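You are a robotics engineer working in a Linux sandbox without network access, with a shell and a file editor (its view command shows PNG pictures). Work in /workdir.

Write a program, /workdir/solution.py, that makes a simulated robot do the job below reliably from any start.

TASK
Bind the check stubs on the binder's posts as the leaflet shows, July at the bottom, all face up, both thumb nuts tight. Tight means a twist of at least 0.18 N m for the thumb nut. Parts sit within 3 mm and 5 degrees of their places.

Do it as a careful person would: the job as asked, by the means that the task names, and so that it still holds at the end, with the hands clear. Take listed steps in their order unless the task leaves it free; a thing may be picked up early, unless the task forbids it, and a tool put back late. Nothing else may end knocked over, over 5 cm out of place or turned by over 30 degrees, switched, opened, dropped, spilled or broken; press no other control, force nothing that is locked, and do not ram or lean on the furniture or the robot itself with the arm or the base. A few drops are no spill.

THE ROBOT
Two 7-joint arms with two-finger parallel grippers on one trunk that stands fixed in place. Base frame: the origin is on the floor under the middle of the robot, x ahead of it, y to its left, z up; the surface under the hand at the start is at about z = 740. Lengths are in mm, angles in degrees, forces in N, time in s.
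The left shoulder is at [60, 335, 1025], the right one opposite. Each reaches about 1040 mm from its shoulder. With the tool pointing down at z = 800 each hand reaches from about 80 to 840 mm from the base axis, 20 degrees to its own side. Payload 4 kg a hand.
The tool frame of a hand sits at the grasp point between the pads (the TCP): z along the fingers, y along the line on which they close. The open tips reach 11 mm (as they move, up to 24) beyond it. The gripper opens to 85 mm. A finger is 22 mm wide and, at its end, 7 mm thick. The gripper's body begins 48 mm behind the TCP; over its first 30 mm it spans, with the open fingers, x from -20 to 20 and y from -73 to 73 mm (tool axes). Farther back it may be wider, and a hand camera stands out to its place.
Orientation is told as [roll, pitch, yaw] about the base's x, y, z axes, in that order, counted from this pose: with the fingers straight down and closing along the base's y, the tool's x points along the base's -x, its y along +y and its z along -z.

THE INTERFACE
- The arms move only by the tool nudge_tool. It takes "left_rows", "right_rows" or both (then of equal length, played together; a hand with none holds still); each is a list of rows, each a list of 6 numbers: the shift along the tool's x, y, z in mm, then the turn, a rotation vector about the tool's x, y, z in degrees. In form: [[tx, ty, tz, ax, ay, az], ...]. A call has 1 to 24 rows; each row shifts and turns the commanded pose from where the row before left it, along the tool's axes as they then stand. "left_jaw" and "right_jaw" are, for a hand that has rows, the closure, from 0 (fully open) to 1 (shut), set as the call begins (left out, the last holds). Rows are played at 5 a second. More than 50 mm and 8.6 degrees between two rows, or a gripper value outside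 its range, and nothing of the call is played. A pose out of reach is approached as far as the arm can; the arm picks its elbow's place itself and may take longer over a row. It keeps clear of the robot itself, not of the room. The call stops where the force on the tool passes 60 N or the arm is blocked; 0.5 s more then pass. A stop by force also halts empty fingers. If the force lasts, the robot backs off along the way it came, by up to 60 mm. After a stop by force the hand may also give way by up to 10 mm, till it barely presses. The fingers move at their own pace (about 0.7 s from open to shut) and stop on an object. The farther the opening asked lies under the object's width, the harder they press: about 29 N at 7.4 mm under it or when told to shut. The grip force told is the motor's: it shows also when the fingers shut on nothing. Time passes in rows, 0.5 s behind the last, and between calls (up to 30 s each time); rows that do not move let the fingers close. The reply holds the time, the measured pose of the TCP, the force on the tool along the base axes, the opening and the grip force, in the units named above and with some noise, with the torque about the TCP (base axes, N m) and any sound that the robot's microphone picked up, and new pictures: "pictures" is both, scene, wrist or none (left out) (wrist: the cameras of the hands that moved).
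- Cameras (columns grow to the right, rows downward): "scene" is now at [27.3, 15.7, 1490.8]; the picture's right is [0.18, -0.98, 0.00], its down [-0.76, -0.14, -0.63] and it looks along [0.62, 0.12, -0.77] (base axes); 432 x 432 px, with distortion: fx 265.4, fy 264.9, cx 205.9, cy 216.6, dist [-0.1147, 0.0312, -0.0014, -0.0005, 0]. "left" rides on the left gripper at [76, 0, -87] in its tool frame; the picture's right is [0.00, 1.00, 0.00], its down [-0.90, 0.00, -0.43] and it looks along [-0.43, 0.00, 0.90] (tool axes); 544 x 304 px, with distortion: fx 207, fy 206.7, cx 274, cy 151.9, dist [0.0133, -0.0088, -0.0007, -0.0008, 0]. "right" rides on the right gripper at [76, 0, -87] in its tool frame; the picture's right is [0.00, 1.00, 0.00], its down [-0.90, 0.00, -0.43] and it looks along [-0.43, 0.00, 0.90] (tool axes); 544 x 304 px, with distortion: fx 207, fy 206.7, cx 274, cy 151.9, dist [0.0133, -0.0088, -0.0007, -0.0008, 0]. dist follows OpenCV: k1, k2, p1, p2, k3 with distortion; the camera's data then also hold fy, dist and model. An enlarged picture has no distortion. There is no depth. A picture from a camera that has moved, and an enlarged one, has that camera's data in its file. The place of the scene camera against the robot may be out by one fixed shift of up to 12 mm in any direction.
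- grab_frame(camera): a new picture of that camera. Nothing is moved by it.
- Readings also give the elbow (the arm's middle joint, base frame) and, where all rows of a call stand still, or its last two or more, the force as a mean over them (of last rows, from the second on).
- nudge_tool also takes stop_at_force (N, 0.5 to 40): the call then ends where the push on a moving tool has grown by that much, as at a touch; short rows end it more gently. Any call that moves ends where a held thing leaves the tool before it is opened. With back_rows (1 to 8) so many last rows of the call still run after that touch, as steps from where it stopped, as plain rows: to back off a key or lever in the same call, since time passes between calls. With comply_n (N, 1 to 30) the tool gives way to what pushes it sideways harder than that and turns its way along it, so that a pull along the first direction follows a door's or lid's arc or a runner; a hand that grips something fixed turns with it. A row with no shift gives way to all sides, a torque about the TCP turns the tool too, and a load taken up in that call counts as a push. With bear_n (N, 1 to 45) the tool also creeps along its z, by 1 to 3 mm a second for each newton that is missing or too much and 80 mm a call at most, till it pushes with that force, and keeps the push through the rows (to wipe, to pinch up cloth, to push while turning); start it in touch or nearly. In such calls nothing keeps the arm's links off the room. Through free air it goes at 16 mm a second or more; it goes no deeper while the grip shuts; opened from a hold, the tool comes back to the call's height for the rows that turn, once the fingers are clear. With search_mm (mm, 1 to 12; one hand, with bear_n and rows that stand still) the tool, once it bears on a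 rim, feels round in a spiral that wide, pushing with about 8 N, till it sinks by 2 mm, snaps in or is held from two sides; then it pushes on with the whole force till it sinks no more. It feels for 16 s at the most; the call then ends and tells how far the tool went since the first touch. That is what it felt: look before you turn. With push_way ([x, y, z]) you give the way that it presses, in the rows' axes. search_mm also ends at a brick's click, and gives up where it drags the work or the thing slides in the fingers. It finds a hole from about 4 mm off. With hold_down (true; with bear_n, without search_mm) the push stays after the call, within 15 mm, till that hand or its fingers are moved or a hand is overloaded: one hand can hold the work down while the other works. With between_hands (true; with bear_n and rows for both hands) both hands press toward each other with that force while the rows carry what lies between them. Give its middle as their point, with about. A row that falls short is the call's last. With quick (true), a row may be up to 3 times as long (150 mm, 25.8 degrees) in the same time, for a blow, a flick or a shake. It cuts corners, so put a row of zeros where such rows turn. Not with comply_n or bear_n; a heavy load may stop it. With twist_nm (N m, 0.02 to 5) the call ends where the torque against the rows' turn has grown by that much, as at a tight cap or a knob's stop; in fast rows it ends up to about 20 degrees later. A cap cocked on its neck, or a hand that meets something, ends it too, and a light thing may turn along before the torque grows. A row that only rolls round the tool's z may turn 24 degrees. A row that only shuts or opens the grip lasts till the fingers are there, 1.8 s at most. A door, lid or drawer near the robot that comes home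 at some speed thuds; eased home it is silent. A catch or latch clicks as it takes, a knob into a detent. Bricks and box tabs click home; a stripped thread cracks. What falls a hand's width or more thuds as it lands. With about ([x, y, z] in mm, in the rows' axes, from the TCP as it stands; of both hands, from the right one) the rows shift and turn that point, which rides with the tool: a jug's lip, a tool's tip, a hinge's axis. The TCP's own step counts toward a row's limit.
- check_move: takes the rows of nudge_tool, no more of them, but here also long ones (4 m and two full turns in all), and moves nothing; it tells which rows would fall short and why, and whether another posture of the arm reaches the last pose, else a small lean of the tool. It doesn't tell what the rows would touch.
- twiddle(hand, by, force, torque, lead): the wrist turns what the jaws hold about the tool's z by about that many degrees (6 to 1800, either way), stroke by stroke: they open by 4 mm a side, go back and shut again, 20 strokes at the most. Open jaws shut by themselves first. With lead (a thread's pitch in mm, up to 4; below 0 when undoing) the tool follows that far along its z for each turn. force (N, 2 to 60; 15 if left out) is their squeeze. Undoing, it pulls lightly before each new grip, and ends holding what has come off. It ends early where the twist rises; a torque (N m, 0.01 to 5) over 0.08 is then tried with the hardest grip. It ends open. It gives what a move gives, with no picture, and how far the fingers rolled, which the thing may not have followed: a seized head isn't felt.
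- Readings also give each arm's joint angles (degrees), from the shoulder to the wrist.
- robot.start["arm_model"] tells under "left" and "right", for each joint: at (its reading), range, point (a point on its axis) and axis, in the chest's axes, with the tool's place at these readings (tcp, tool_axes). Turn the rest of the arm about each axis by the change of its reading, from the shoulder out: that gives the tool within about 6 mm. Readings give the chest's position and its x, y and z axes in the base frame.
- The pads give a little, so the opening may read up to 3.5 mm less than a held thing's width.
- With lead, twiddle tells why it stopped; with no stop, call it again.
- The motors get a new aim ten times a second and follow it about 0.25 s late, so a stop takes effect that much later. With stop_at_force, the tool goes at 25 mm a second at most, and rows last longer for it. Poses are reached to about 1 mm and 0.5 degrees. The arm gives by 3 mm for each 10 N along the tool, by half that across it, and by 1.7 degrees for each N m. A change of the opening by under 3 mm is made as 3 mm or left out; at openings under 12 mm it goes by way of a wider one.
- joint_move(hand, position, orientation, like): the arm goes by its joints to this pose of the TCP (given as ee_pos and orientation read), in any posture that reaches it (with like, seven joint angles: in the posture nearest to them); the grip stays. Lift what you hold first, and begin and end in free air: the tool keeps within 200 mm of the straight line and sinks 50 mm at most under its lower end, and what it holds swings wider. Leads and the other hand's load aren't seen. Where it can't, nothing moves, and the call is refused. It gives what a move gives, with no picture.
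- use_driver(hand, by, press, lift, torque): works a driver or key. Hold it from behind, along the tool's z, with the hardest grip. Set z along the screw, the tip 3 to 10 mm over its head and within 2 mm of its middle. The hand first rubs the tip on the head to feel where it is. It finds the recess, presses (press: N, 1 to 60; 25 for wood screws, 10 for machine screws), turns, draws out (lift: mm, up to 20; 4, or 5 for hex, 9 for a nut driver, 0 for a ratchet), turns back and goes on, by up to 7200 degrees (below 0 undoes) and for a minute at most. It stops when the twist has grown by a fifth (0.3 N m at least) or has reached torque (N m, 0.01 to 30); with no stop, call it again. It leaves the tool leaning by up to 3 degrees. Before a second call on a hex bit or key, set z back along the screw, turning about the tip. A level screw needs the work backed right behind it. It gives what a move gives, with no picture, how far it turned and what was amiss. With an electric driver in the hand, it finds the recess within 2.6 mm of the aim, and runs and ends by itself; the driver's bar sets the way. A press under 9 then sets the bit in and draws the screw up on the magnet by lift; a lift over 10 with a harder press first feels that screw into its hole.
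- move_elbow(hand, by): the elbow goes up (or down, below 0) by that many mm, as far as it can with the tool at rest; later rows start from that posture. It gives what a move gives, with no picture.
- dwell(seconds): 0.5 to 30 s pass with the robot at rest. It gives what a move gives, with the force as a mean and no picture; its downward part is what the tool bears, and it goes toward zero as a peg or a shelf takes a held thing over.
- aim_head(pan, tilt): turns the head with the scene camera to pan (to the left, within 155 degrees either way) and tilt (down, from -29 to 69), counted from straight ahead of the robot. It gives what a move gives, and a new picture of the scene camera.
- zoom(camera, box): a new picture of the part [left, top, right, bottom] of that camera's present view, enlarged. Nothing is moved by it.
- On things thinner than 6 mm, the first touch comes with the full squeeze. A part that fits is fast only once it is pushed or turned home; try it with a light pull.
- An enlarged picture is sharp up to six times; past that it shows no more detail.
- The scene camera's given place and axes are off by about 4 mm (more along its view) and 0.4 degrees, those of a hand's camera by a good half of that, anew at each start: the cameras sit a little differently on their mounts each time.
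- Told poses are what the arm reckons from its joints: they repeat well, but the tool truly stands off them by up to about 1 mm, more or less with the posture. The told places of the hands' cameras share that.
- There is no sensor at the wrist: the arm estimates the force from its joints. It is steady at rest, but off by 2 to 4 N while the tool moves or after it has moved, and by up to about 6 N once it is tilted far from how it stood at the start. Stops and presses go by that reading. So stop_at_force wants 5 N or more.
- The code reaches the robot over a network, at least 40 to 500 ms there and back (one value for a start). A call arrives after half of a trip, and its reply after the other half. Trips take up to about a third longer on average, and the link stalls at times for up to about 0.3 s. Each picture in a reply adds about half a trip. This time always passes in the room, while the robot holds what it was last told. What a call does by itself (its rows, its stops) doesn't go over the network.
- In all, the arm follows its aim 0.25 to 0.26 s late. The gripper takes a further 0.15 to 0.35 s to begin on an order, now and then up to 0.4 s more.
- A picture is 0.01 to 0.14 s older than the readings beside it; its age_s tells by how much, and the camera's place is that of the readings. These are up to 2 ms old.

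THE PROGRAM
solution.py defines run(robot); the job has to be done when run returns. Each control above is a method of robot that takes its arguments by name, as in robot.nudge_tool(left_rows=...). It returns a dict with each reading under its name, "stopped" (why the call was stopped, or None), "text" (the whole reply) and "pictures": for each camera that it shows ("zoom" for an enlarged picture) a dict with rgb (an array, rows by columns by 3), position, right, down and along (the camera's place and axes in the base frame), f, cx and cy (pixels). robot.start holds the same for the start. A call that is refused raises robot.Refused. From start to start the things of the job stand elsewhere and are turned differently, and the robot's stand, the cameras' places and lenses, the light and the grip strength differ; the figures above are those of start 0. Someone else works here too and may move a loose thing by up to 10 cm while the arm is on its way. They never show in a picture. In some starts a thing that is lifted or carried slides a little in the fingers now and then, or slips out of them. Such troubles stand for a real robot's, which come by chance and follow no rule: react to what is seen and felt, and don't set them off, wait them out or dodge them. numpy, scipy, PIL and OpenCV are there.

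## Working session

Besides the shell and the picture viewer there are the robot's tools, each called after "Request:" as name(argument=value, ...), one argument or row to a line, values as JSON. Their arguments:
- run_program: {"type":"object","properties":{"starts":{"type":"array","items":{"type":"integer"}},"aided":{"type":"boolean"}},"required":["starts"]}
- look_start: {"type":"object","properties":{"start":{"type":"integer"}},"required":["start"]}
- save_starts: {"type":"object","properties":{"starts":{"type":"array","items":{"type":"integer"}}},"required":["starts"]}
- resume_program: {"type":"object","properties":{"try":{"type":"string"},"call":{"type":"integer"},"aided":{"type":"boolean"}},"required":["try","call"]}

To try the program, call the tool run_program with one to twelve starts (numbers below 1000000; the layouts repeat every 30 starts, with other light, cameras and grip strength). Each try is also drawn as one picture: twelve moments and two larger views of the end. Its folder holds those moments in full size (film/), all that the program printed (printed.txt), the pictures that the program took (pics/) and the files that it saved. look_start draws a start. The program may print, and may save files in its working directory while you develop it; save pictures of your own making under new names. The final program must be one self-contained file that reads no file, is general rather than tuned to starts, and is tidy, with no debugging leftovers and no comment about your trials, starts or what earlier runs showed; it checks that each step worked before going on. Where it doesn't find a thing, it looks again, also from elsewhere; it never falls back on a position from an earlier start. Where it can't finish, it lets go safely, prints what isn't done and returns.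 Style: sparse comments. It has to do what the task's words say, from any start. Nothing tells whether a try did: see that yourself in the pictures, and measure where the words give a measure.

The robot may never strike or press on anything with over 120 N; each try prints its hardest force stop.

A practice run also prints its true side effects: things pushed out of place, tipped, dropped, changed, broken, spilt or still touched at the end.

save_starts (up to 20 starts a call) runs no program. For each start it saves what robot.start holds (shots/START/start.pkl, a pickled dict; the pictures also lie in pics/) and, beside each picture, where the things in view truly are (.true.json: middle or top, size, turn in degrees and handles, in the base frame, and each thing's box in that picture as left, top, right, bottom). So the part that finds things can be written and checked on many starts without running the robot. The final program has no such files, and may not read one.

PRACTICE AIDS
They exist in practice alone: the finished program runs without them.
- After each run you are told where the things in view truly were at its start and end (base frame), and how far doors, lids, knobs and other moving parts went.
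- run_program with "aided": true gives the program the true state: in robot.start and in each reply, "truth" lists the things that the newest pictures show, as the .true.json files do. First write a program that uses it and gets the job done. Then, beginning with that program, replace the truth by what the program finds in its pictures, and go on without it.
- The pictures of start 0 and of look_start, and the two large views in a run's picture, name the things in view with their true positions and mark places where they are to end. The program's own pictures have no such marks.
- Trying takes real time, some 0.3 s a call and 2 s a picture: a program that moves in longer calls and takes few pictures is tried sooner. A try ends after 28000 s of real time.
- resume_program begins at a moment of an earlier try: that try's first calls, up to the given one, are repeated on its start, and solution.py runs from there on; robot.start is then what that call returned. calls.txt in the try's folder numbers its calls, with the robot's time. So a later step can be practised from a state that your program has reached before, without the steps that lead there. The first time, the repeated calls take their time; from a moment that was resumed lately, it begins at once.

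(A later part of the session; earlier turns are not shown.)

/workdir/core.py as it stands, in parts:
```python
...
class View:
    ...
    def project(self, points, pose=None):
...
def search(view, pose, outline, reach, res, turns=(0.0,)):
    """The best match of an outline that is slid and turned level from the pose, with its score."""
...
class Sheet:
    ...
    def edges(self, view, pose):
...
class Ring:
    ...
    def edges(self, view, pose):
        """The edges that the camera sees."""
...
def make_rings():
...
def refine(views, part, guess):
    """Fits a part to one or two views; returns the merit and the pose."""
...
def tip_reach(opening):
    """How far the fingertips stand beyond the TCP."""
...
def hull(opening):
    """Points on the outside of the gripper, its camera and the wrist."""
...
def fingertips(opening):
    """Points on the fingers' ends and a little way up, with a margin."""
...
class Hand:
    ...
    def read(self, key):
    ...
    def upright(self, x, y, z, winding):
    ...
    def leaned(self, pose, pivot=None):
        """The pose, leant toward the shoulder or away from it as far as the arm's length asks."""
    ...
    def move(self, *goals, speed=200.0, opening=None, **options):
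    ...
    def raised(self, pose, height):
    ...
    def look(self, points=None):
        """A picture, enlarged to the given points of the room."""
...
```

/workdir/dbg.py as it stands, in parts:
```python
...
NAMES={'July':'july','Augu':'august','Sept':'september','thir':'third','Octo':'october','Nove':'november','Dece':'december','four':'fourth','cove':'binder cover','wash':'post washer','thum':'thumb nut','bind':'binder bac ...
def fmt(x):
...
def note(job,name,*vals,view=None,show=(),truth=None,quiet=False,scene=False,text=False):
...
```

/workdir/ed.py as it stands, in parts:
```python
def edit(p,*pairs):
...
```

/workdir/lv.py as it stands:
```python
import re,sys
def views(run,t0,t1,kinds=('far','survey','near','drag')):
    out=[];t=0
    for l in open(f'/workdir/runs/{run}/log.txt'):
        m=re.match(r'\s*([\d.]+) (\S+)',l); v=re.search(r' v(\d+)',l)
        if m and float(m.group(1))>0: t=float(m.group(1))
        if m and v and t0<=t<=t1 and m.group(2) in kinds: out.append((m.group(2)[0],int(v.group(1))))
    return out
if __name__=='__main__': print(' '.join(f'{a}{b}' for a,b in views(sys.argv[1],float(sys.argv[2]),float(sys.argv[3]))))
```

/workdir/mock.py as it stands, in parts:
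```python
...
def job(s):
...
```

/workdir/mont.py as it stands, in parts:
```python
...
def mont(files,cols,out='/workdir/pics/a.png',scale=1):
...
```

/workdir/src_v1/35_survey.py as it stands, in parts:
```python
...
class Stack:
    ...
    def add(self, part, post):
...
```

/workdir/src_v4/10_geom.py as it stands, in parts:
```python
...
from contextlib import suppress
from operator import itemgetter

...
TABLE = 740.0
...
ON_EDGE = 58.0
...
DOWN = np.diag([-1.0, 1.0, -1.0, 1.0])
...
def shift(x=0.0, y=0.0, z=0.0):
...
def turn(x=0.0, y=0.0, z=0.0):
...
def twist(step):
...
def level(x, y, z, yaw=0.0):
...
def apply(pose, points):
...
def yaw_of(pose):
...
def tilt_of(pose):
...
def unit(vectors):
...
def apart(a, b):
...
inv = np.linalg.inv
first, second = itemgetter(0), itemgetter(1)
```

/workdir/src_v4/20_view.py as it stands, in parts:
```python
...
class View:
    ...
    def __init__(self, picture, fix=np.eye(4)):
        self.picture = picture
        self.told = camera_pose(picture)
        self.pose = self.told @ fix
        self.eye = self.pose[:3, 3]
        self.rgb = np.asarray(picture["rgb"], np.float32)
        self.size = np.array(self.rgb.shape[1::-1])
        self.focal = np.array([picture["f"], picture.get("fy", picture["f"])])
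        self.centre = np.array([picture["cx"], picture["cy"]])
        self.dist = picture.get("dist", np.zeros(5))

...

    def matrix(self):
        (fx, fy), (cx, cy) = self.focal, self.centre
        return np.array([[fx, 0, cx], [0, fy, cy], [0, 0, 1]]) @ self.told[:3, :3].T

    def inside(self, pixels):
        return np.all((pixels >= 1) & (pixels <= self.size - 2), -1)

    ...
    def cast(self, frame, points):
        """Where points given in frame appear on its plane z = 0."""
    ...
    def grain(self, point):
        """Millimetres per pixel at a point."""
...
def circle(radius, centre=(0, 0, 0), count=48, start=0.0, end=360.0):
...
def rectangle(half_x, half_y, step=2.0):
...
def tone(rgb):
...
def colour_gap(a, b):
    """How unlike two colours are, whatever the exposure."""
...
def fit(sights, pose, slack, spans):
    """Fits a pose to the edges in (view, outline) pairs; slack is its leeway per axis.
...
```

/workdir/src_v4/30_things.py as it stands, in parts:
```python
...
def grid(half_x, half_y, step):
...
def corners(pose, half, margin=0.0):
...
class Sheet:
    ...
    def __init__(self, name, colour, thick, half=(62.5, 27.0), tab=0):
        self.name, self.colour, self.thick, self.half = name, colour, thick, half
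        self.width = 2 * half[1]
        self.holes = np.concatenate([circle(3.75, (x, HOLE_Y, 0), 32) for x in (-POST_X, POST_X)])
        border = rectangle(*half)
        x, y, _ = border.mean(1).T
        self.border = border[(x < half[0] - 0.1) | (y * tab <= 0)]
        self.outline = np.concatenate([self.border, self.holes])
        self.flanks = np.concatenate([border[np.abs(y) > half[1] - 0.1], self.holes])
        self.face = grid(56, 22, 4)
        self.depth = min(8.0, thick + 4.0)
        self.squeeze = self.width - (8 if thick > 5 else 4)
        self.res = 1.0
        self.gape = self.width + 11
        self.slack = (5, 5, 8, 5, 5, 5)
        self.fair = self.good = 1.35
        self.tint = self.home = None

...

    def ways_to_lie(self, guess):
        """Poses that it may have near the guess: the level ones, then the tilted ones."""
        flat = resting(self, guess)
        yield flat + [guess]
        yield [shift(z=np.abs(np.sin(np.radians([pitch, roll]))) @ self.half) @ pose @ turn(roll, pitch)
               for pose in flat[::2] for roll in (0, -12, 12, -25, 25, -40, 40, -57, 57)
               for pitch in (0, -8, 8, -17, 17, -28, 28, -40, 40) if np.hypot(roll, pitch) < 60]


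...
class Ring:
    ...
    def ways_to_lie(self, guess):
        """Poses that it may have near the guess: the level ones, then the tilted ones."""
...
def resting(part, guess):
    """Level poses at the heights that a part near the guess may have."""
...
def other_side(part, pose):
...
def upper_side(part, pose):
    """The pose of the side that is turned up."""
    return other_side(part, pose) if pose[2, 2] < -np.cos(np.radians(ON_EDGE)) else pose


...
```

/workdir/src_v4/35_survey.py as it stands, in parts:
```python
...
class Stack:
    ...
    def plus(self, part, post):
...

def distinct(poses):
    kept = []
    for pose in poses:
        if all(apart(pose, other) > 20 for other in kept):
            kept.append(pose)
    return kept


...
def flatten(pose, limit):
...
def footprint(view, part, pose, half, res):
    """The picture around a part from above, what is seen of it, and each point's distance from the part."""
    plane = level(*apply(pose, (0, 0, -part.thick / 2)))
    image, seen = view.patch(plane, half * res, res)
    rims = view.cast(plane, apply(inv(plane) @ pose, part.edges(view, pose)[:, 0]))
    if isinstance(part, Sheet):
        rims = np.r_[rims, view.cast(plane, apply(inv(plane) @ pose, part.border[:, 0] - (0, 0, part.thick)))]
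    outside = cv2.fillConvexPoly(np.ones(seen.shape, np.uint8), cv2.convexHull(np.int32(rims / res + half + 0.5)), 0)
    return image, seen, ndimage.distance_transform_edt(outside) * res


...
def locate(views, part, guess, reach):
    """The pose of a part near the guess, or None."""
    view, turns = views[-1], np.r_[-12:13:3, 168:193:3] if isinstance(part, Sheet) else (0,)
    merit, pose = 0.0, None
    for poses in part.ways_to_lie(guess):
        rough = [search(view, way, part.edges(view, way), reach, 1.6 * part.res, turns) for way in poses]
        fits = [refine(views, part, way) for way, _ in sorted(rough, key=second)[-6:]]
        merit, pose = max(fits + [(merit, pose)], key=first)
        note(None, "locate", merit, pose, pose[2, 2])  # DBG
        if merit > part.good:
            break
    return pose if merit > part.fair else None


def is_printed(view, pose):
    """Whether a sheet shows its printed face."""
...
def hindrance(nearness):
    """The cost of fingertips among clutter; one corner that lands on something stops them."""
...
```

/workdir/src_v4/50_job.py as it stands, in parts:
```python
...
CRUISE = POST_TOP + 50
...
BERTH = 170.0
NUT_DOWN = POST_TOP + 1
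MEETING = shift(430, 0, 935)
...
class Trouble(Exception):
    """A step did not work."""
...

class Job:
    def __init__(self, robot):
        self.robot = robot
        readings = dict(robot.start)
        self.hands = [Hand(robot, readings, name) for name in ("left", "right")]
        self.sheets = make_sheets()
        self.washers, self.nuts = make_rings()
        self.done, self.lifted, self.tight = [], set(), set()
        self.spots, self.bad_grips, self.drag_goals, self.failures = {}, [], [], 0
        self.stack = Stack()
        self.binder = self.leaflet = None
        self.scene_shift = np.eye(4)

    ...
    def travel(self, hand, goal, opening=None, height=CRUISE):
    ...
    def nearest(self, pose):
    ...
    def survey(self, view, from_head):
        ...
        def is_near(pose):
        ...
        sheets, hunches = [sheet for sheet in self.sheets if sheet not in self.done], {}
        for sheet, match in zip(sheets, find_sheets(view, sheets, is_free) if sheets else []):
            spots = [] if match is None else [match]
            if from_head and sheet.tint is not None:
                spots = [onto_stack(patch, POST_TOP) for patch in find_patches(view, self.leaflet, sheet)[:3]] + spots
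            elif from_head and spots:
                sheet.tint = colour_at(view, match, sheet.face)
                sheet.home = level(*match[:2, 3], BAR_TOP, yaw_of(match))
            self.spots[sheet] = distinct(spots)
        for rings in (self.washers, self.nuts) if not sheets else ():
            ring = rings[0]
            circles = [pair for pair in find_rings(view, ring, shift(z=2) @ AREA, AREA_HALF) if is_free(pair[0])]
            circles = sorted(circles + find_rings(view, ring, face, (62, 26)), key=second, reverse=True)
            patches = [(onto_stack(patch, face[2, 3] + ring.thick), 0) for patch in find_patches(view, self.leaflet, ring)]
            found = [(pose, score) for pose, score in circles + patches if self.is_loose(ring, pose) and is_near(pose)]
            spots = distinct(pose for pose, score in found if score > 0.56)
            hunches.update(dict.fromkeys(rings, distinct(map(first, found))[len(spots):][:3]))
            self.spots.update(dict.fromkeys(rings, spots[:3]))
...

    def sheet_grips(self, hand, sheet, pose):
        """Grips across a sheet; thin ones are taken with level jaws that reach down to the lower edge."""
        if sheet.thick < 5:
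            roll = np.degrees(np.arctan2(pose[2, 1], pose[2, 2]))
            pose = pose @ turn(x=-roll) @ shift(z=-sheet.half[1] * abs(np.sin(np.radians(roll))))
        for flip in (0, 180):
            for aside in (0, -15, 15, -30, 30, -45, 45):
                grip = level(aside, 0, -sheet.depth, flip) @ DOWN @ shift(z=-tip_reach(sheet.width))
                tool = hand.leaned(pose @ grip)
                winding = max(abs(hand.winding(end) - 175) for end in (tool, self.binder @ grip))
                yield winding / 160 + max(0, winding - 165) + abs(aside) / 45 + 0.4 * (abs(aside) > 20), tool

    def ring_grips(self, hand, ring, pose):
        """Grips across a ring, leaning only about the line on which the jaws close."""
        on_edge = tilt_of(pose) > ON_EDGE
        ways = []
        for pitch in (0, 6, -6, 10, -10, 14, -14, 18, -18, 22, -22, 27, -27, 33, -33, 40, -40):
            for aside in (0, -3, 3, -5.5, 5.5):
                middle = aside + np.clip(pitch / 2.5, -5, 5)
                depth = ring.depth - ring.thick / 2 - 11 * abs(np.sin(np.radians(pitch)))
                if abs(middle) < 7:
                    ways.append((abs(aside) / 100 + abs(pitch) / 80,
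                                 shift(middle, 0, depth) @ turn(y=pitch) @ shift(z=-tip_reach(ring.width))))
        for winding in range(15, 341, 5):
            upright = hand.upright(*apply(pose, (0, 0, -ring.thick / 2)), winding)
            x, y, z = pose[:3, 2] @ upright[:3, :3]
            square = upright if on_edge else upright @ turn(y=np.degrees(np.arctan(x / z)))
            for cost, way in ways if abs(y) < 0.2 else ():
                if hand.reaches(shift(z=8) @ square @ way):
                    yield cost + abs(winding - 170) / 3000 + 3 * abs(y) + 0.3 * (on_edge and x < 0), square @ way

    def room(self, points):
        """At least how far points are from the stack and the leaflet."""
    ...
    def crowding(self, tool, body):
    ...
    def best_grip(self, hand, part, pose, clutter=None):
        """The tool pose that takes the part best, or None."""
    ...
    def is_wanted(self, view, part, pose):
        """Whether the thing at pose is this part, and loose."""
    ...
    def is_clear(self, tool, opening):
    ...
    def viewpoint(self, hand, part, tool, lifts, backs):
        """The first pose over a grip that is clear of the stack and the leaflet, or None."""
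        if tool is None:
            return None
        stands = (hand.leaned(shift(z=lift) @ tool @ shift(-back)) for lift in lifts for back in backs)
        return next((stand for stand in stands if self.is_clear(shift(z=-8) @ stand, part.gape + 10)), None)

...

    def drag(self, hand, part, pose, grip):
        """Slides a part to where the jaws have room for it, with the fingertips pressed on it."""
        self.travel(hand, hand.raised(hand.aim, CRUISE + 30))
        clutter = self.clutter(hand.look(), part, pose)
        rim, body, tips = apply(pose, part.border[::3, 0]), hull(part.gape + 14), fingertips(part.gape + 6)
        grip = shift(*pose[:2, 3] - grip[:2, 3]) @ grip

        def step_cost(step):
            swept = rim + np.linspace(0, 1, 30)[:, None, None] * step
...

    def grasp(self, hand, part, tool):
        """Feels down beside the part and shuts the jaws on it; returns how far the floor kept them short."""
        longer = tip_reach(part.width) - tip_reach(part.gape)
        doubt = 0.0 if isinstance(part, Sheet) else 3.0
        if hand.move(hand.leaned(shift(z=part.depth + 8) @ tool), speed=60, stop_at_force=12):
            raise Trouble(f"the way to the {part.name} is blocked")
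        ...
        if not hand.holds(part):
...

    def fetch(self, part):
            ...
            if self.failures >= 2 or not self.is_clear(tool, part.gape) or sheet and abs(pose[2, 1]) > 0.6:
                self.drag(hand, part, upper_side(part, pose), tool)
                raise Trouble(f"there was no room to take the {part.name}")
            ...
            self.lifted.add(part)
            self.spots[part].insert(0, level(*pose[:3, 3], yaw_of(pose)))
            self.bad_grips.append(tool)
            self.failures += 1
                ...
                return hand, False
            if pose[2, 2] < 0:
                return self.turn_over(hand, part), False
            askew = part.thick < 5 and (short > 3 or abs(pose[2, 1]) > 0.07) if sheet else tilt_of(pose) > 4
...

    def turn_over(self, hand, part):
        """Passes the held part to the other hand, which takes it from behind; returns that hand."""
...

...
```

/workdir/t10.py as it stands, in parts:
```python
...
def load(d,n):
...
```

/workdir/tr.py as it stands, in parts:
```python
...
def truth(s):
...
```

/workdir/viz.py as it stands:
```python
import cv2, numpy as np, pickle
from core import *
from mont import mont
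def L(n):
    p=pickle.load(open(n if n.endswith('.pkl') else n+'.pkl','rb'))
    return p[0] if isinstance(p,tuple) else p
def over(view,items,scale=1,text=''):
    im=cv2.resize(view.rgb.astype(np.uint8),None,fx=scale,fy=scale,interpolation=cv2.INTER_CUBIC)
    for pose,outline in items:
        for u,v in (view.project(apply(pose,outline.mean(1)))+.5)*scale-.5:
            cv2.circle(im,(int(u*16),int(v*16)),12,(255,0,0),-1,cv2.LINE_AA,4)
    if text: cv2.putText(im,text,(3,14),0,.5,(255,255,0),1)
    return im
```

View /workdir/pics/a.png

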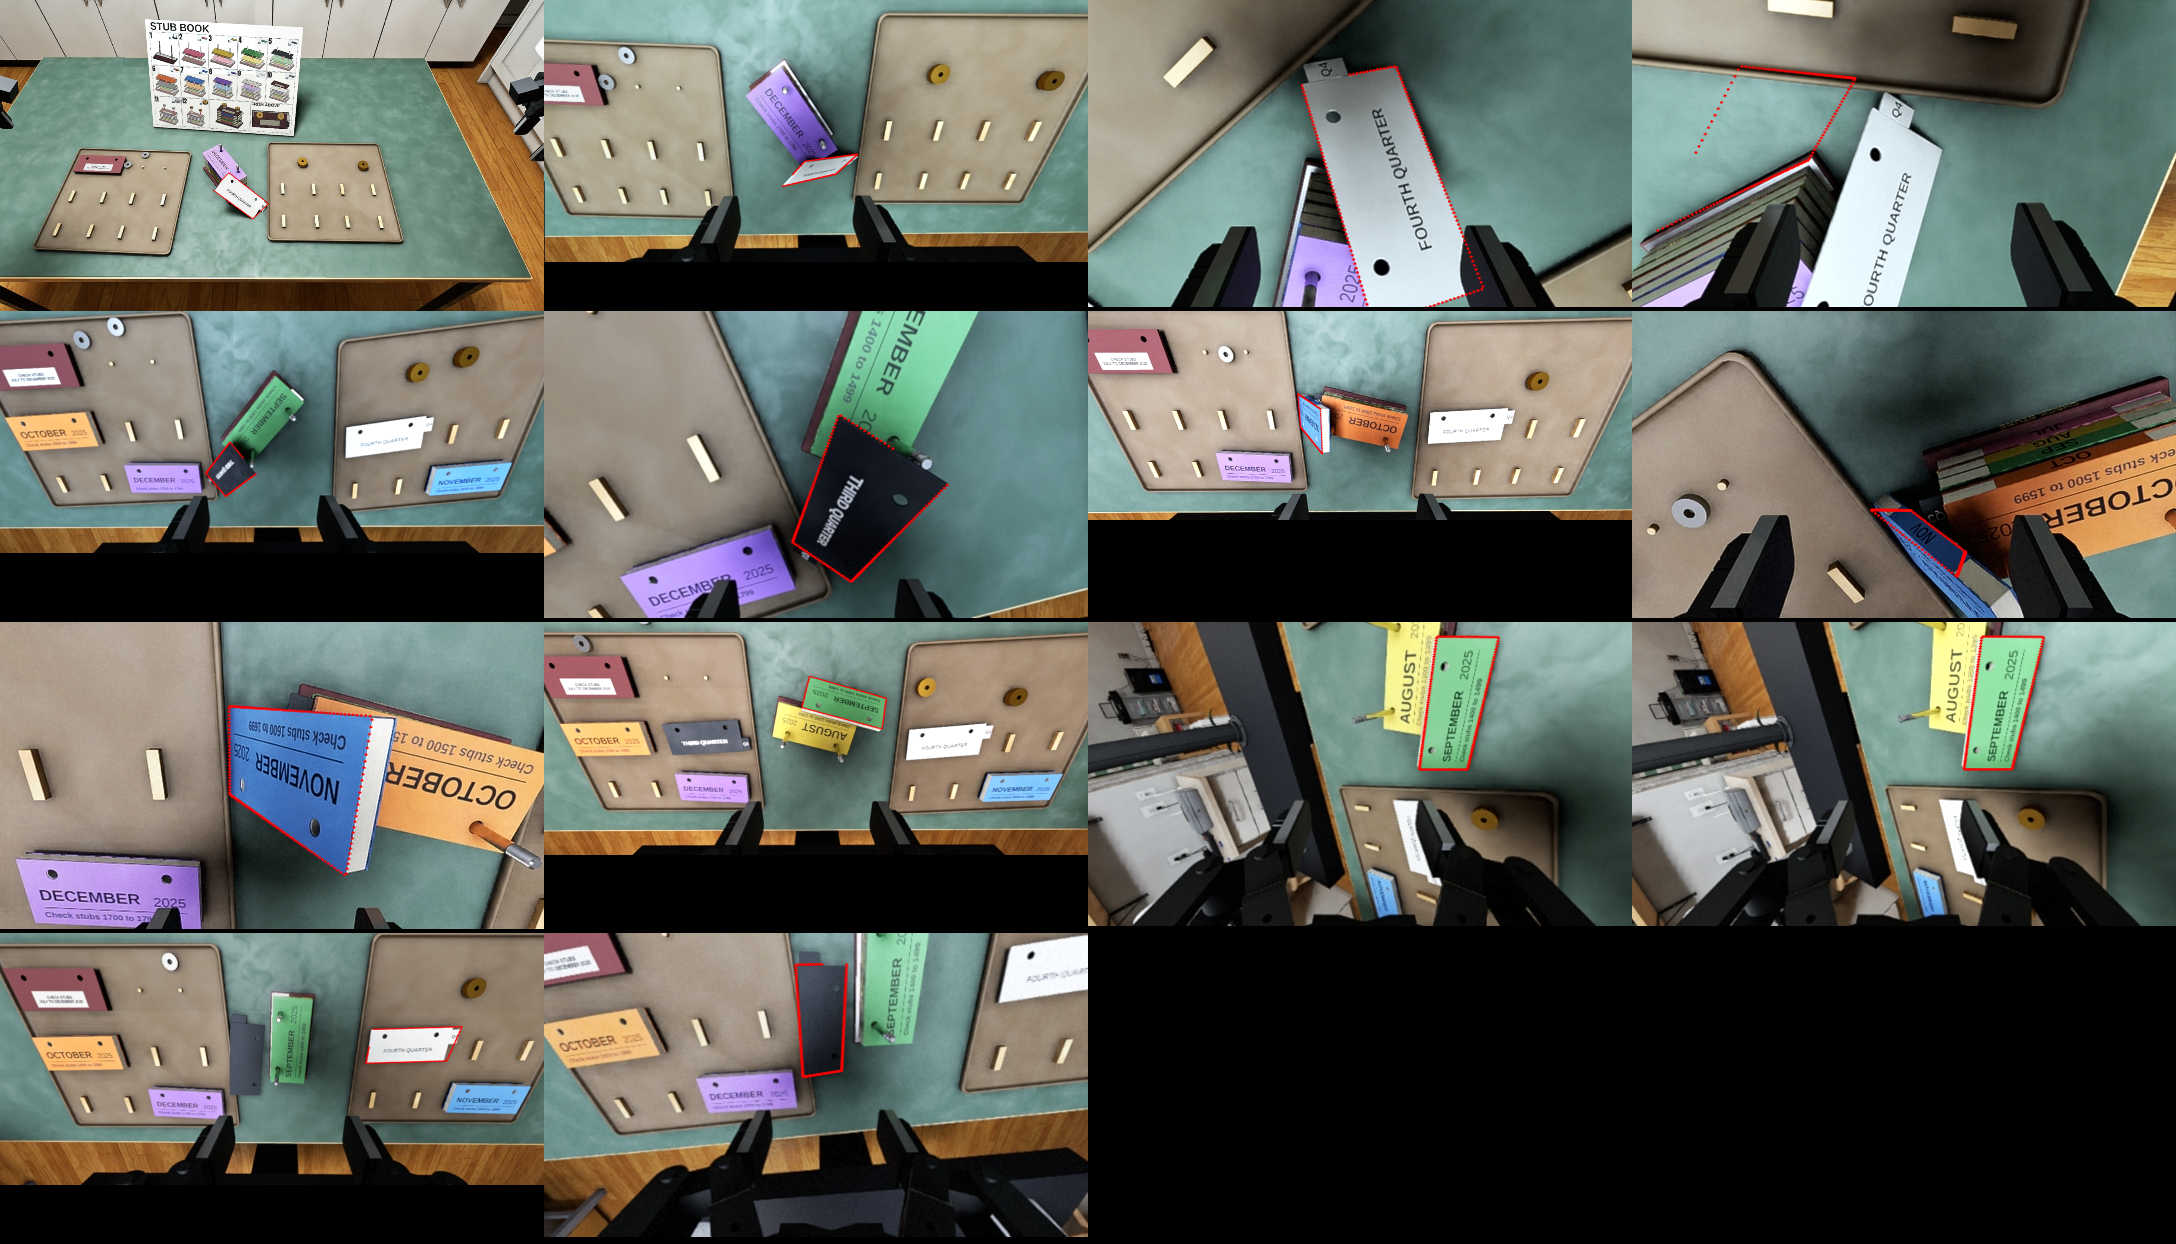

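```bash
cd /workdir && cat > e1.py <<'E'
from ed import edit
edit('30_things.py',
("""        self.face = grid(56, 22, 4)
""","""        self.box = np.concatenate([corners(shift(z=z), half, (12 * abs(tab), 0)) for z in (0, -thick)])
        self.face = grid(56, 22, 4)
"""),
('''    def ways_to_lie(self, guess):
        """Poses that it may have near the guess: the level ones, then the tilted ones."""
        flat = resting(self, guess)
        yield flat + [guess]
''','''    def ways_to_lie(self, view, guess):
        """Poses that it may have near the guess: the level ones, then the tilted ones."""
        flat = resting(self, guess)
        yield flat + [guess]
        yield [pose for pose in find_slanted(view, self) if apart(pose, guess) < 70][:4]
'''),
("    def ways_to_lie(self, guess):","    def ways_to_lie(self, view, guess):"),
("""    return other_side(part, pose) if pose[2, 2] < -np.cos(np.radians(ON_EDGE)) else pose
""","""    on_edge = isinstance(part, Ring) and tilt_of(pose) > ON_EDGE
    return other_side(part, pose) if pose[2, 2] < 0 and not on_edge else pose
"""))
edit('35_survey.py',
("def distinct(poses):",'''def plain_patches(view, colour):
    """The four corners of each large patch of a colour that no edge crosses."""
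    smooth = cv2.GaussianBlur(tone(view.rgb), (0, 0), 0.8)
    slope, gap = np.linalg.norm(np.gradient(smooth, axis=(0, 1)), axis=(0, 3)), colour_gap(view.rgb, colour)
    for limit, steep in ((0.2, 0.1), (0.35, 0.06), (0.5, 0.04), (0.5, 0.1)):
        labels, _ = ndimage.label((gap < limit) & (slope < steep))
        sizes = np.bincount(labels.ravel())
        for label in 1 + np.argsort(-sizes[1:])[:12]:
            if sizes[label] > 400:
                outer = cv2.convexHull(np.float32(np.argwhere(ndimage.binary_dilation(labels == label))[:, ::-1]))
                if len(outer) > 4:
                    yield cv2.approxPolyN(outer, 4).reshape(-1, 2)[::-1]


def find_slanted(view, sheet):
    """Poses of a sheet in any attitude, from the corners of its face, the likeliest first."""
    found = []
    for quad in plain_patches(view, sheet.colour):
        for k in range(2):
            _, spins, places, errors = cv2.solvePnPGeneric(corners(np.eye(4), sheet.half), np.roll(quad, k, 0),
                                                           view.intrinsics(), view.dist, flags=cv2.SOLVEPNP_IPPE)
            for spin, place, error in zip(spins, places, errors):
                pose = view.pose @ twist(np.r_[place.ravel(), np.degrees(spin.ravel())])
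                if abs(pose[2, 3] - TABLE - 50) < 110 and error[0] * view.grain(pose[:3, 3]) < 12:
                    pose, quality = fit([(view, sheet.border)], pose, (15, 15, 30, 15, 15, 10), (8, 5, 3, 2, 1))
                    low = apply(pose, sheet.box)[:, 2].min() - TABLE
                    if quality > 0.7 and -30 < low < 110:
                        found.append((quality - min(0.2, abs(low) / 200), pose))
    return [upper_side(sheet, pose) for _, pose in sorted(found, key=first, reverse=True)]


def distinct(poses):'''),
("""        rims = np.r_[rims, view.cast(plane, apply(inv(plane) @ pose, part.border[:, 0] - (0, 0, part.thick)))]
""","""        rims = view.cast(plane, apply(inv(plane) @ pose, part.box))
"""),
("part.ways_to_lie(guess)","part.ways_to_lie(view, guess)"))
edit('20_view.py',
("""        self.dist = picture.get("dist", np.zeros(5))""","""        self.dist = np.array(picture.get("dist", np.zeros(5)), float)"""),
(("    def matrix(self):","    def inside"),'''    def intrinsics(self):
        (fx, fy), (cx, cy) = self.focal, self.centre
        return np.array([[fx, 0, cx], [0, fy, cy], [0, 0, 1]])

    def matrix(self):
        return self.intrinsics() @ self.told[:3, :3].T

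'''))
edit('50_job.py',
("""            self.spots[sheet] = distinct(spots)
""","""            if sheet in self.lifted:
                spots = [pose for pose in find_slanted(view, sheet)[:2] if tilt_of(pose) > STEEP and is_near(pose)] + spots
            self.spots[sheet] = distinct(spots)
"""),
("NUT_DOWN = ","STEEP = 24.0\nNUT_DOWN = "),
(("    def sheet_grips","    def ring_grips"),'''    def sheet_grips(self, hand, sheet, pose):
        """Grips across a sheet; thin ones are first tried with level jaws that reach down to the lower edge."""
        steep = tilt_of(pose) > STEEP
        if sheet.thick < 5 and not steep and not self.failures:
            roll = np.degrees(np.arctan2(pose[2, 1], pose[2, 2]))
            pose = pose @ turn(x=-roll) @ shift(z=-sheet.half[1] * abs(np.sin(np.radians(roll))))
        for flip, aside, pitch in product((0, 180), (0, -15, 15, -30, 30, -45, 45), (0, -18, 18, -35, 35) if steep else (0,)):
            grip = level(aside, 0, -sheet.depth, flip) @ DOWN @ turn(y=pitch) @ shift(z=-tip_reach(sheet.width))
            tool = hand.leaned(pose @ grip)
            winding = max(abs(hand.winding(end) - 175) for end in ((tool,) if steep else (tool, self.binder @ grip)))
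            cost = winding / 160 + max(0, winding - 165) + abs(aside) / 45 + 0.4 * (abs(aside) > 20)
            if steep:
                cost += (tilt_of(tool) / 35) ** 2 + max(pitch / 120, -pitch / 40) + tilt_of(inv(tool) @ pose @ grip) / 5
            yield cost, tool

'''),
("hand.leaned(shift(z=lift) @ tool @ shift(-back)) for lift","hand.leaned(backed(part, tool, lift) @ shift(-back)) for lift"),
("hand.leaned(shift(z=part.depth + 8) @ tool), speed=60","hand.leaned(backed(part, tool, part.depth + 8)), speed=60"),
("class Job:\n",'''def backed(part, tool, by):
    """A pose on the way to a grip: along the tool for a sheet, straight over a ring."""
    return tool @ shift(z=-by) if isinstance(part, Sheet) else shift(z=by) @ tool


class Job:
'''),
(("    def drag(self","    def grasp"),'''    def rubs(self, hand, part, pose):
        """Ways to slide a part with the shut fingertips pressed on it, as (cost, tool, steps)."""
        points = apply(pose, grid(0.4 * part.half[0], 0.4 * part.half[1], 0.4 * part.half[1]))
        tools = (hand.leaned(hand.upright(*point, winding) @ turn(y=pitch)) @ shift(z=-tip_reach(0.0))
                 for point in points for winding in range(25, 326, 15) for pitch in (0, -12, 12))
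        tool = min(tools, key=lambda tool: self.crowding(tool, hull(0.0)) + apart(tool, pose) / 60
                   + abs(hand.winding(tool) - 175) / 1000)
        yield 0.3 + min(1.5, tilt_of(pose) / 8), tool, circle(1.0, count=36)[:, 0], 0.0

    def pushes(self, hand, sheet, pose, clutter):
        """Ways to push a sheet by an edge."""
        heading = yaw_of(pose @ turn(z=90) if abs(pose[2, 1]) > abs(pose[2, 0]) else pose)
        for angle, flip in product((0, 90, 180, 270), (0, 180)):
            frame = level(*pose[:2, 3], 0, heading + angle)
            _, back, low = apply(inv(frame) @ pose, sheet.box).min(0)
            foot = frame @ level(0, back - 12, max(TABLE, low - 3), flip)
            tool = hand.leaned(foot @ DOWN) @ shift(z=-tip_reach(0.0))
            cost = hindrance(clutter(apply(tool, fingertips(0.0)))) + max(0, abs(hand.winding(tool) - 175) - 160)
            yield cost, tool, [frame[:3, 1]], 5.0

    def slide(self, hand, part, pose, grip):
        """Slides a part to where the jaws have room for it."""
        self.travel(hand, hand.raised(hand.aim, CRUISE + 30))
        clutter = self.clutter(hand.look(), part, pose)
        rim, body, tips = apply(pose, part.border[::3, 0]), hull(part.gape + 14), fingertips(part.gape + 6)
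        grip, shut = shift(*pose[:2, 3] - grip[:2, 3]) @ grip, hull(0.0)

        def cost(way):
            price, tool, step, _ = way
            swept = rim + np.linspace(0, 1, 30)[:, None, None] * step
            moved, end = shift(*step) @ grip, shift(*step) @ tool
            return (price + min(3, self.crowding(moved, body) / 2) + hindrance(clutter(apply(moved, tips)))
                    + 12 * (clutter(swept).max(0) ** 2).mean()
                    + max(0, min(0, self.room(rim)) - self.room(swept.reshape(-1, 3)))
                    + 2 * max(self.crowding(shift(*share * step) @ tool, shut) for share in (0, 0.5, 1))
                    + sum(np.exp(-(apart(place, tried) / 20) ** 2) for place in (moved, end) for tried in self.tried)
                    + np.linalg.norm(step) / 150 + max(0, 300 - moved[0, 3]) / 10)

        ways = list(self.rubs(hand, part, pose))
        if isinstance(part, Sheet):
            ways += self.pushes(hand, part, pose, clutter)
        _, tool, step, gap = way = min(((price, tool, length * along, gap) for price, tool, alongs, gap in ways
                                        for along in alongs for length in (15, 25, 40, 55, 75, 100)), key=cost)
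        note(self, "drag", pose, step, cost(way), tool, gap, self.is_clear(tool, 0.0), view=hand.look(), show=[(shift(*step) @ pose, part.border), (tool @ shift(z=24), rectangle(11, 7))])  # DBG
        if self.is_clear(tool, 0.0):
            self.travel(hand, hand.raised(tool, CRUISE), 0.0)
            hand.move(shift(z=-2 if gap else -15) @ tool, speed=25, stop_at_force=5)
            short = hand.pose[2, 3] - tool[2, 3]
            if gap and short < part.thick + 4:
                hand.move(hand.leaned(shift(*step + gap * unit(step)) @ hand.pose), speed=25, stop_at_force=10)
            elif not gap and abs(short) < 12:
                hand.move(hand.leaned(shift(*step) @ hand.aim), speed=25, bear_n=6)
            note(self, "slid", short, hand.pose, hand.read("force"), hand.readings["stopped"])  # DBG
        self.tried += [pose, shift(*step) @ tool]
        self.failures = 0
        self.spots[part].insert(0, level(*pose[:3, 3] + 0.8 * step, yaw_of(pose)))

'''),
("self.drag(hand","self.slide(hand"),
("self.drag_goals","self.tried"),
("""            self.spots[part].insert(0, level(*pose[:3, 3], yaw_of(pose)))
""","""            self.spots[part].insert(0, upper_side(part, pose) if sheet else level(*pose[:3, 3]))
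"""),
("""            if pose[2, 2] < 0:
                return self.turn_over""","""            if sheet and tilt_of(pose) > STEEP:
                self.hold_level(hand)
                return hand, False
            if pose[2, 2] < 0:
                return self.turn_over"""),
("    def turn_over(self",'''    def hold_level(self, hand):
        """Lifts a sheet that leant on something clear of the posts and turns it level."""
        lifted = shift(z=CRUISE + 20 - hand.load[2, 3]) @ hand.load
        stopped = hand.move(*(hand.leaned(place @ inv(hand.hold)) for place in (lifted, flatten(lifted, 90))), speed=100)
        if stopped:
            raise Trouble(stopped)

    def turn_over(self'''),
)
edit('10_geom.py',("from operator","from itertools import product\nfrom operator"))
E
python e1.py && python build.py && cat > t32.py <<'E'
import time
from mock import *
from t10 import load
from mont import mont
from viz import over
import dbg
def setup(s,k):
    j=job(s); T=truth(s%30)
    g=lambda n:[t for t in T if t['name'].startswith(n)][0]
    b=g('binder back'); j.binder=level(*b['centre'][:2],840,b['yaw'])@shift(0,16)
    j.leaflet=level(b['centre'][0]+200,b['centre'][1],740,-90)
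    for i,sh in enumerate(j.sheets):
        t=g(dbg.NAMES[sh.name[:4]]); sh.home=level(*t['centre'][:2],752,t['yaw'])
        if i<=k: j.lifted.add(sh)
        if i<k: j.done.append(sh); j.stack=j.stack.plus(sh,None)
    return j
if __name__=='__main__':
  out=[]
  for run,s,k,ns in (('033_start32',32,7,(114,125,130)),('033_start27',27,3,(96,)),('033_start31',31,5,(103,105))):
    for n in ns:
        j=setup(s,k); part=j.sheets[k]
        view,ps=load(run,n); t=time.time(); pose=locate([view],part,ps[0],34)
        print(run,n,'%.1fs'%(time.time()-t),dbg.fmt(pose))
        if pose is None: continue
        hand=j.nearest(pose); hand.aim=view.told@inv(hand.mount)
        up=upper_side(part,pose)
        tool=j.best_grip(hand,part,up,j.clutter(view,part,up))
        g=inv(up)@tool
        print('   wanted',j.is_wanted(view,part,pose),'printed',is_printed(view,pose),'row',np.round(up[2,:3],2),'tool',dbg.fmt(tool),'wind %.0f'%hand.winding(tool),'grip',np.round(g[:3,3]),'pitch %.0f'%tilt_of(g),'cam over plane %.0f'%apply(g,(100,0,-80))[2],'room %.1f'%j.room(apply(tool,hull(part.gape))))
        out.append(over(view,[(pose,part.outline),(tool,np.stack([fingertips(part.gape)]*2,1))]))
  mont(out,3)
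E
python t32.py
```

```text
033_start32 114 0.9s [439.6 50.6 791.2 -123.1 46.6]
   wanted True printed True row [-0.67  0.28  0.69] tool [426.2 21.9 776.1 56.9 18.8] wind 99 grip [33.  0. 11.] pitch 35 cam over plane 134 room 18.1
033_start32 125 6.1s -
033_start32 130 0.8s [439.6 50.7 791.1 -123.0 46.6]
   wanted True printed True row [-0.67  0.28  0.69] tool [426.2 22.0 776.1 57.0 18.7] wind 99 grip [33.  0. 11.] pitch 35 cam over plane 134 room 18.0
033_start27 96 0.6s [418.0 114.3 798.0 131.4 42.8]
   wanted True printed True row [-0.61  0.3   0.73] tool [418.8 119.9 811.6 131.4 27.7] wind 166 grip [-6.  0. 13.] pitch 18 cam over plane 58 room 6.9
033_start31 103 7.7s -
033_start31 105 0.5s [424.6 80.8 801.2 87.4 63.7]
   wanted True printed True row [-0.9   0.    0.44] tool [424.4 76.7 828.9 -92.6 28.7] wind 303 grip [-27.   0.   9.] pitch 35 cam over plane 132 room 0.2
```

View /workdir/pics/a.png

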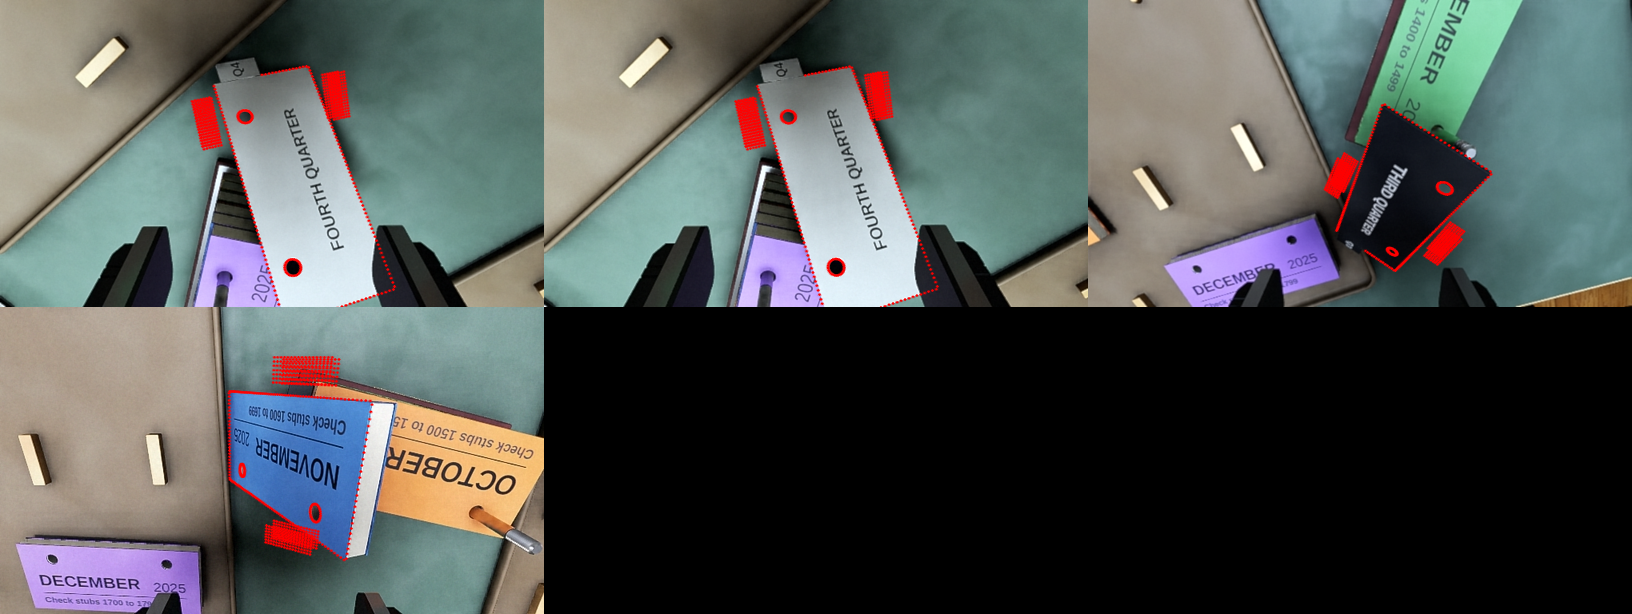

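```bash
cd /workdir && python lg.py 033_start28 2050 2900 'seated|sight|tip|print|colour|missed|held|miss|enter|looks' 130 | grep -A22 -m1 "INJECT washer" | head -5; grep -n "v24[6-9]\|v25[0-9]" runs/033_start28/log.txt | cut -c1-150; python lv.py 033_start31 3500 5000
```

```text
589:1944.6 far washer - v246
592:1953.5 survey [1 0 0 2 0 0 0 1 1 1 1 2 2] v247
606:1966.0 far washer - v248
613:1976.3 far washer [458.9 -24.6 832.2 71.6 1.66] v249
627:1985.1 far washer - v250
641:1994.9 far washer - v251
644:2003.9 survey [1 0 0 2 0 0 0 1 1 0 0 0 0] v252
658:2012.9 far washer - v253
672:2017.6 far washer - v254
686:2023.2 far washer - v255
689:2036.5 survey [1 0 0 2 0 0 0 1 1 0 0 2 2] v256
703:2046.5 far washer - v257
717:2055.9 far washer - v258
720:2064.6 survey [1 0 0 2 0 0 0 1 1 0 0 2 2] v259
f541 f542 f543 f544 s545 s546 f547 s548 f549 s550 f551 f552 f553 n554 s562 f563 f564 f565 s566 f567 f568 f569 f570 s571 s572 f573 s574 f575 n576 s577 f578 f579 f580 n581
```

```bash
cd /workdir && python lg.py 033_start28 1850 2200 'seated|sight|tip|print|colour|missed|held|miss|enter|looks|locate' 190 | head -50; python - <<'E'
from t10 import *
out=[]
for n in (243,244,245,246,247,248,250,251,252,253):
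    try: view,_=load('033_start28',n)
    except: continue
    c=view.project(np.array([551,-19,750.]))
    h=60/view.grain(np.array([551,-19,750.]))
    M=np.array([[2*h/320,0,c[0]-h],[0,2*h/320,c[1]-h]])
    im=cv2.warpAffine(view.rgb.astype(np.uint8),M,(320,320),flags=cv2.WARP_INVERSE_MAP|cv2.INTER_CUBIC)
    cv2.putText(im,str(n),(3,14),0,.5,(255,255,0),1); out.append(im)
mont(out,5)
E
```

```text
1856 PRINT injected
1856 TROUBLE   TRUE [551 -19.0 750 146 90] [606 340 747 -114 0]
1871 far washer [607 340 751 -0.16 8.40] v236
1875 near [606 339 749 -0.40 5.13] v237
1882 down 0.95 [-0.10 0.50 0.00] TOUCH
1886 shut 19.6 23.7 [0.00 -0.80 -0.90]
1903 low 1.91 [0.00 0.40 -1.60] 19.6 -
1913 rings [[[293 352 758] 0] [[578 468 758] 0] [[260 -217 758] 0] [[328 -14.6 758] 0]]
1913 rings [[[534 -307 756] 0.85] [[549 -161 756] 0.85] [[544 -159 758] 0] [[529 -303 758] 0]]
1913 survey [1 0 0 2 0 0 0 1 1 0 0 2 2] v243
1930 far washer - v244
1935 far washer - v245
1944 far washer - v246
1953 rings [[[551 -19.0 748] 0.61] [[493 1.31 827] 0] [[303 -176 758] 0] [[439 96.2 758] 0]]
1953 rings [[[549 -159 756] 0.87] [[534 -304 756] 0.82] [[548 -155 758] 0] [[535 -300 758] 0]]
1953 survey [1 0 0 2 0 0 0 1 1 1 1 2 2] v247
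1966 far washer - v248
1976 far washer [458 -24.6 832 71.6 1.66] v249
1985 far washer - v250
1994 far washer - v251
2003 rings [[[543 106 758] 0] [[309 198 758] 0] [[718 429 758] 0] [[756 472 758] 0]]
2003 rings [[[264 411 758] 0] [[251 149 758] 0] [[264 488 758] 0] [[250 173 758] 0]]
2003 survey [1 0 0 2 0 0 0 1 1 0 0 0 0] v252
2012 far washer - v253
2017 far washer - v254
2023 far washer - v255
2036 rings [[[834 285 758] 0] [[321 30.4 758] 0] [[376 -15.2 758] 0] [[507 32.0 758] 0]]
2036 rings [[[546 -163 756] 0.78] [[532 -309 756] 0.74] [[546 -155 758] 0] [[531 -297 758] 0]]
2036 survey [1 0 0 2 0 0 0 1 1 0 0 2 2] v256
2046 far washer - v257
2055 far washer - v258
2064 rings [[[461 -425 758] 0] [[839 -116 758] 0] [[635 -259 758] 0] [[661 -208 758] 0]]
2064 rings [[[548 -157 756] 0.87] [[534 -303 756] 0.87] [[533 -300 758] 0]]
2064 survey [1 0 0 2 0 0 0 1 1 0 0 2 2] v259
2073 far washer - v260
2077 far washer - v261
2089 rings [[[550 -156 748] 0.52] [[535 -305 748] 0.51] [[550 -24.0 748] 0.49] [[843 -81.2 758] 0]]
2089 rings [[[535 -305 756] 0.91] [[550 -159 756] 0.88] [[268 -1.49 758] 0] [[267 -30.6 758] 0]]
2089 survey [1 0 0 2 0 0 0 1 1 0 0 2 2] v262
2098 far washer - v263
2102 far washer - v264
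2107 far washer - v265
2112 PRINT the washer is not to be seen
2112 TROUBLE   TRUE [551 -19.0 750 146 90]
2126 rings [[[594 446 758] 0] [[313 83.6 758] 0] [[529 90.3 758] 0] [[631 -97.0 758] 0]]
2126 rings [[[534 -307 756] 0.86] [[549 -161 756] 0.85] [[529 -303 758] 0] [[544 -159 758] 0]]
2126 survey [1 0 0 2 0 0 0 1 1 0 0 2 2] v268
2143 far washer - v269
2148 far washer - v270
2155 far washer - v271
```

View /workdir/pics/a.png

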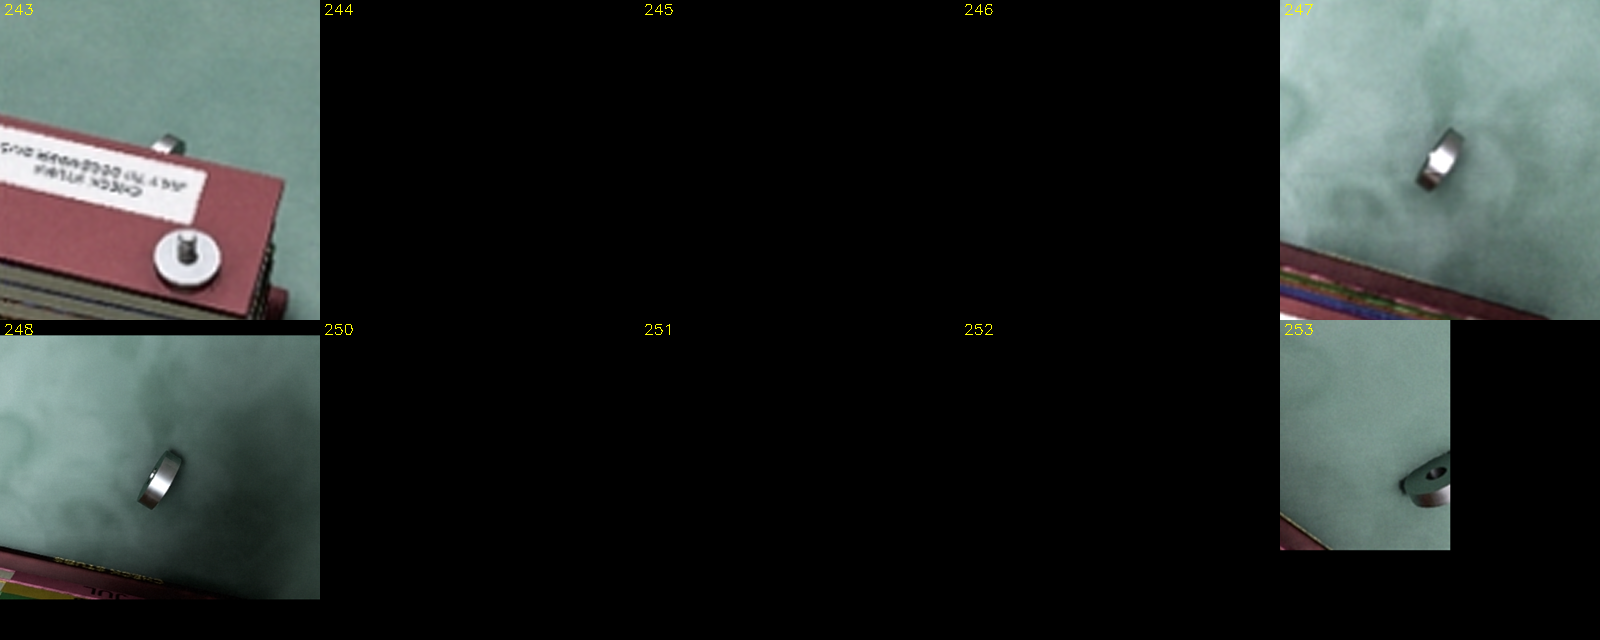

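```bash
cd /workdir && cat t15.py | head -40; cat > t33.py <<'E'
from t10 import *
from viz import over
import dbg
core.note=lambda *a,**k:None
ring=make_rings()[0][0]
view,ps=load('033_start28',248); guess=ps[0]; out=[]
print(dbg.fmt(guess))
for poses in ring.ways_to_lie(view,guess):
    rough=[search(view,w,ring.edges(view,w),34,1.6*ring.res) for w in poses]
    for w,s in sorted(rough,key=second)[-6:]:
        m,p=refine([view],ring,w)
        e=ring.edges(view,p); walls=e[np.abs(e[:,1,2]-e[:,0,2])>0.1]
        print('%.2f'%s,dbg.fmt(w),'->','%.2f'%m,dbg.fmt(p),[round(float(search(view,p,x,0.4,ring.res)[1]),2) for x in np.array_split(walls,2) if len(x)],'%.2f'%search(view,p,e,1,ring.res)[1])
        c=(view.project(np.array([551,-19,750.]))*3).astype(int)
        out.append(over(view,[(p,e)],3)[c[1]-150:c[1]+150,c[0]-150:c[0]+150])
mont(out,6)
E
python t33.py
```

```text
import pickle,numpy as np,core,glob,re,sys,time
from core import *
from t10 import load
LOG=[]
core.note=lambda j,n,*v,**k: LOG.append((n,v))
W,N=make_rings()
for d in sorted(glob.glob('runs/030_*'))+['runs/029_start2','runs/029_start6']:
    d=d[5:]; name=None; rows=[]
    for l in open(f'runs/{d}/log.txt'):
        m=re.search(r' far (\w+).* v(\d+)',l)
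        if m: name,nf=m.group(1),int(m.group(2))
        m=re.search(r' near .* v(\d+)',l)
        if m and name in('washer','thumb'):
            near,pn=load(d,int(m.group(1))); far,pf=load(d,nf)
            ring=W[0] if name=='washer' else N[0]; LOG.clear()
            p=locate([far],ring,level(*pf[0][:2,3],max(pf[0][2,3],748)),34); a=LOG[-1][1][0]; LOG.clear()
            q=None if p is None else locate([far,near],ring,p,10)
            T=lambda p: '-' if p is None else round(np.degrees(np.arccos(p[2,2])))
            if p is not None: rows.append(f'{nf}{name[0]} {a:.2f} {T(p)}|{LOG[-1][1][0]:.2f} {T(q)}')
            else: rows.append(f'{nf}{name[0]} x')
    print(d,'; '.join(rows))
[551.0 -19.0 748.0 -0.00 0.00]
0.36 [550.4 -19.6 748.0 -0.00 0.00] -> 0.70 [550.9 -19.5 752.2 -0.21 7.09] [] 0.29
0.36 [548.8 -19.0 746.0 -0.00 0.00] -> 0.82 [548.7 -18.4 745.9 -0.80 13.4] [] 0.32
0.37 [551.6 -19.6 752.0 -0.00 0.00] -> 0.74 [551.8 -19.5 756.9 0.01 0.47] [] 0.32
0.37 [552.1 -19.6 758.0 -0.00 0.00] -> 0.73 [551.9 -19.5 757.1 0.00 0.42] [] 0.32
0.38 [554.4 -19.6 769.0 -0.00 0.00] -> 0.73 [552.4 -19.5 759.3 0.04 5.22] [] 0.33
0.43 [551.8 -33.2 749.0 -20.0 90.0] -> 0.00 [553.1 -32.9 751.2 -19.6 87.1] [0.19, 0.06] 0.39
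0.43 [553.8 -27.6 749.0 160.0 90.0] -> 0.00 [554.7 -27.1 751.1 -20.4 86.7] [0.05, 0.21] 0.39
0.44 [518.5 -8.81 750.0 -80.0 70.0] -> 0.00 [517.7 -9.11 752.5 -79.9 70.1] [0.04, 0.04] 0.40
0.45 [545.1 -17.3 749.0 -40.0 90.0] -> 0.00 [545.8 -17.9 752.6 -39.9 88.9] [0.26, 0.35] 0.47
0.46 [550.7 -14.1 749.0 140.0 90.0] -> 0.00 [550.2 -13.2 756.2 -39.7 88.6] [0.3, 0.26] 0.46
0.50 [519.3 14.4 750.0 -100.0 70.0] -> 0.00 [516.0 13.0 743.9 -100.1 69.4] [-0.4, 0.04] 0.51
```

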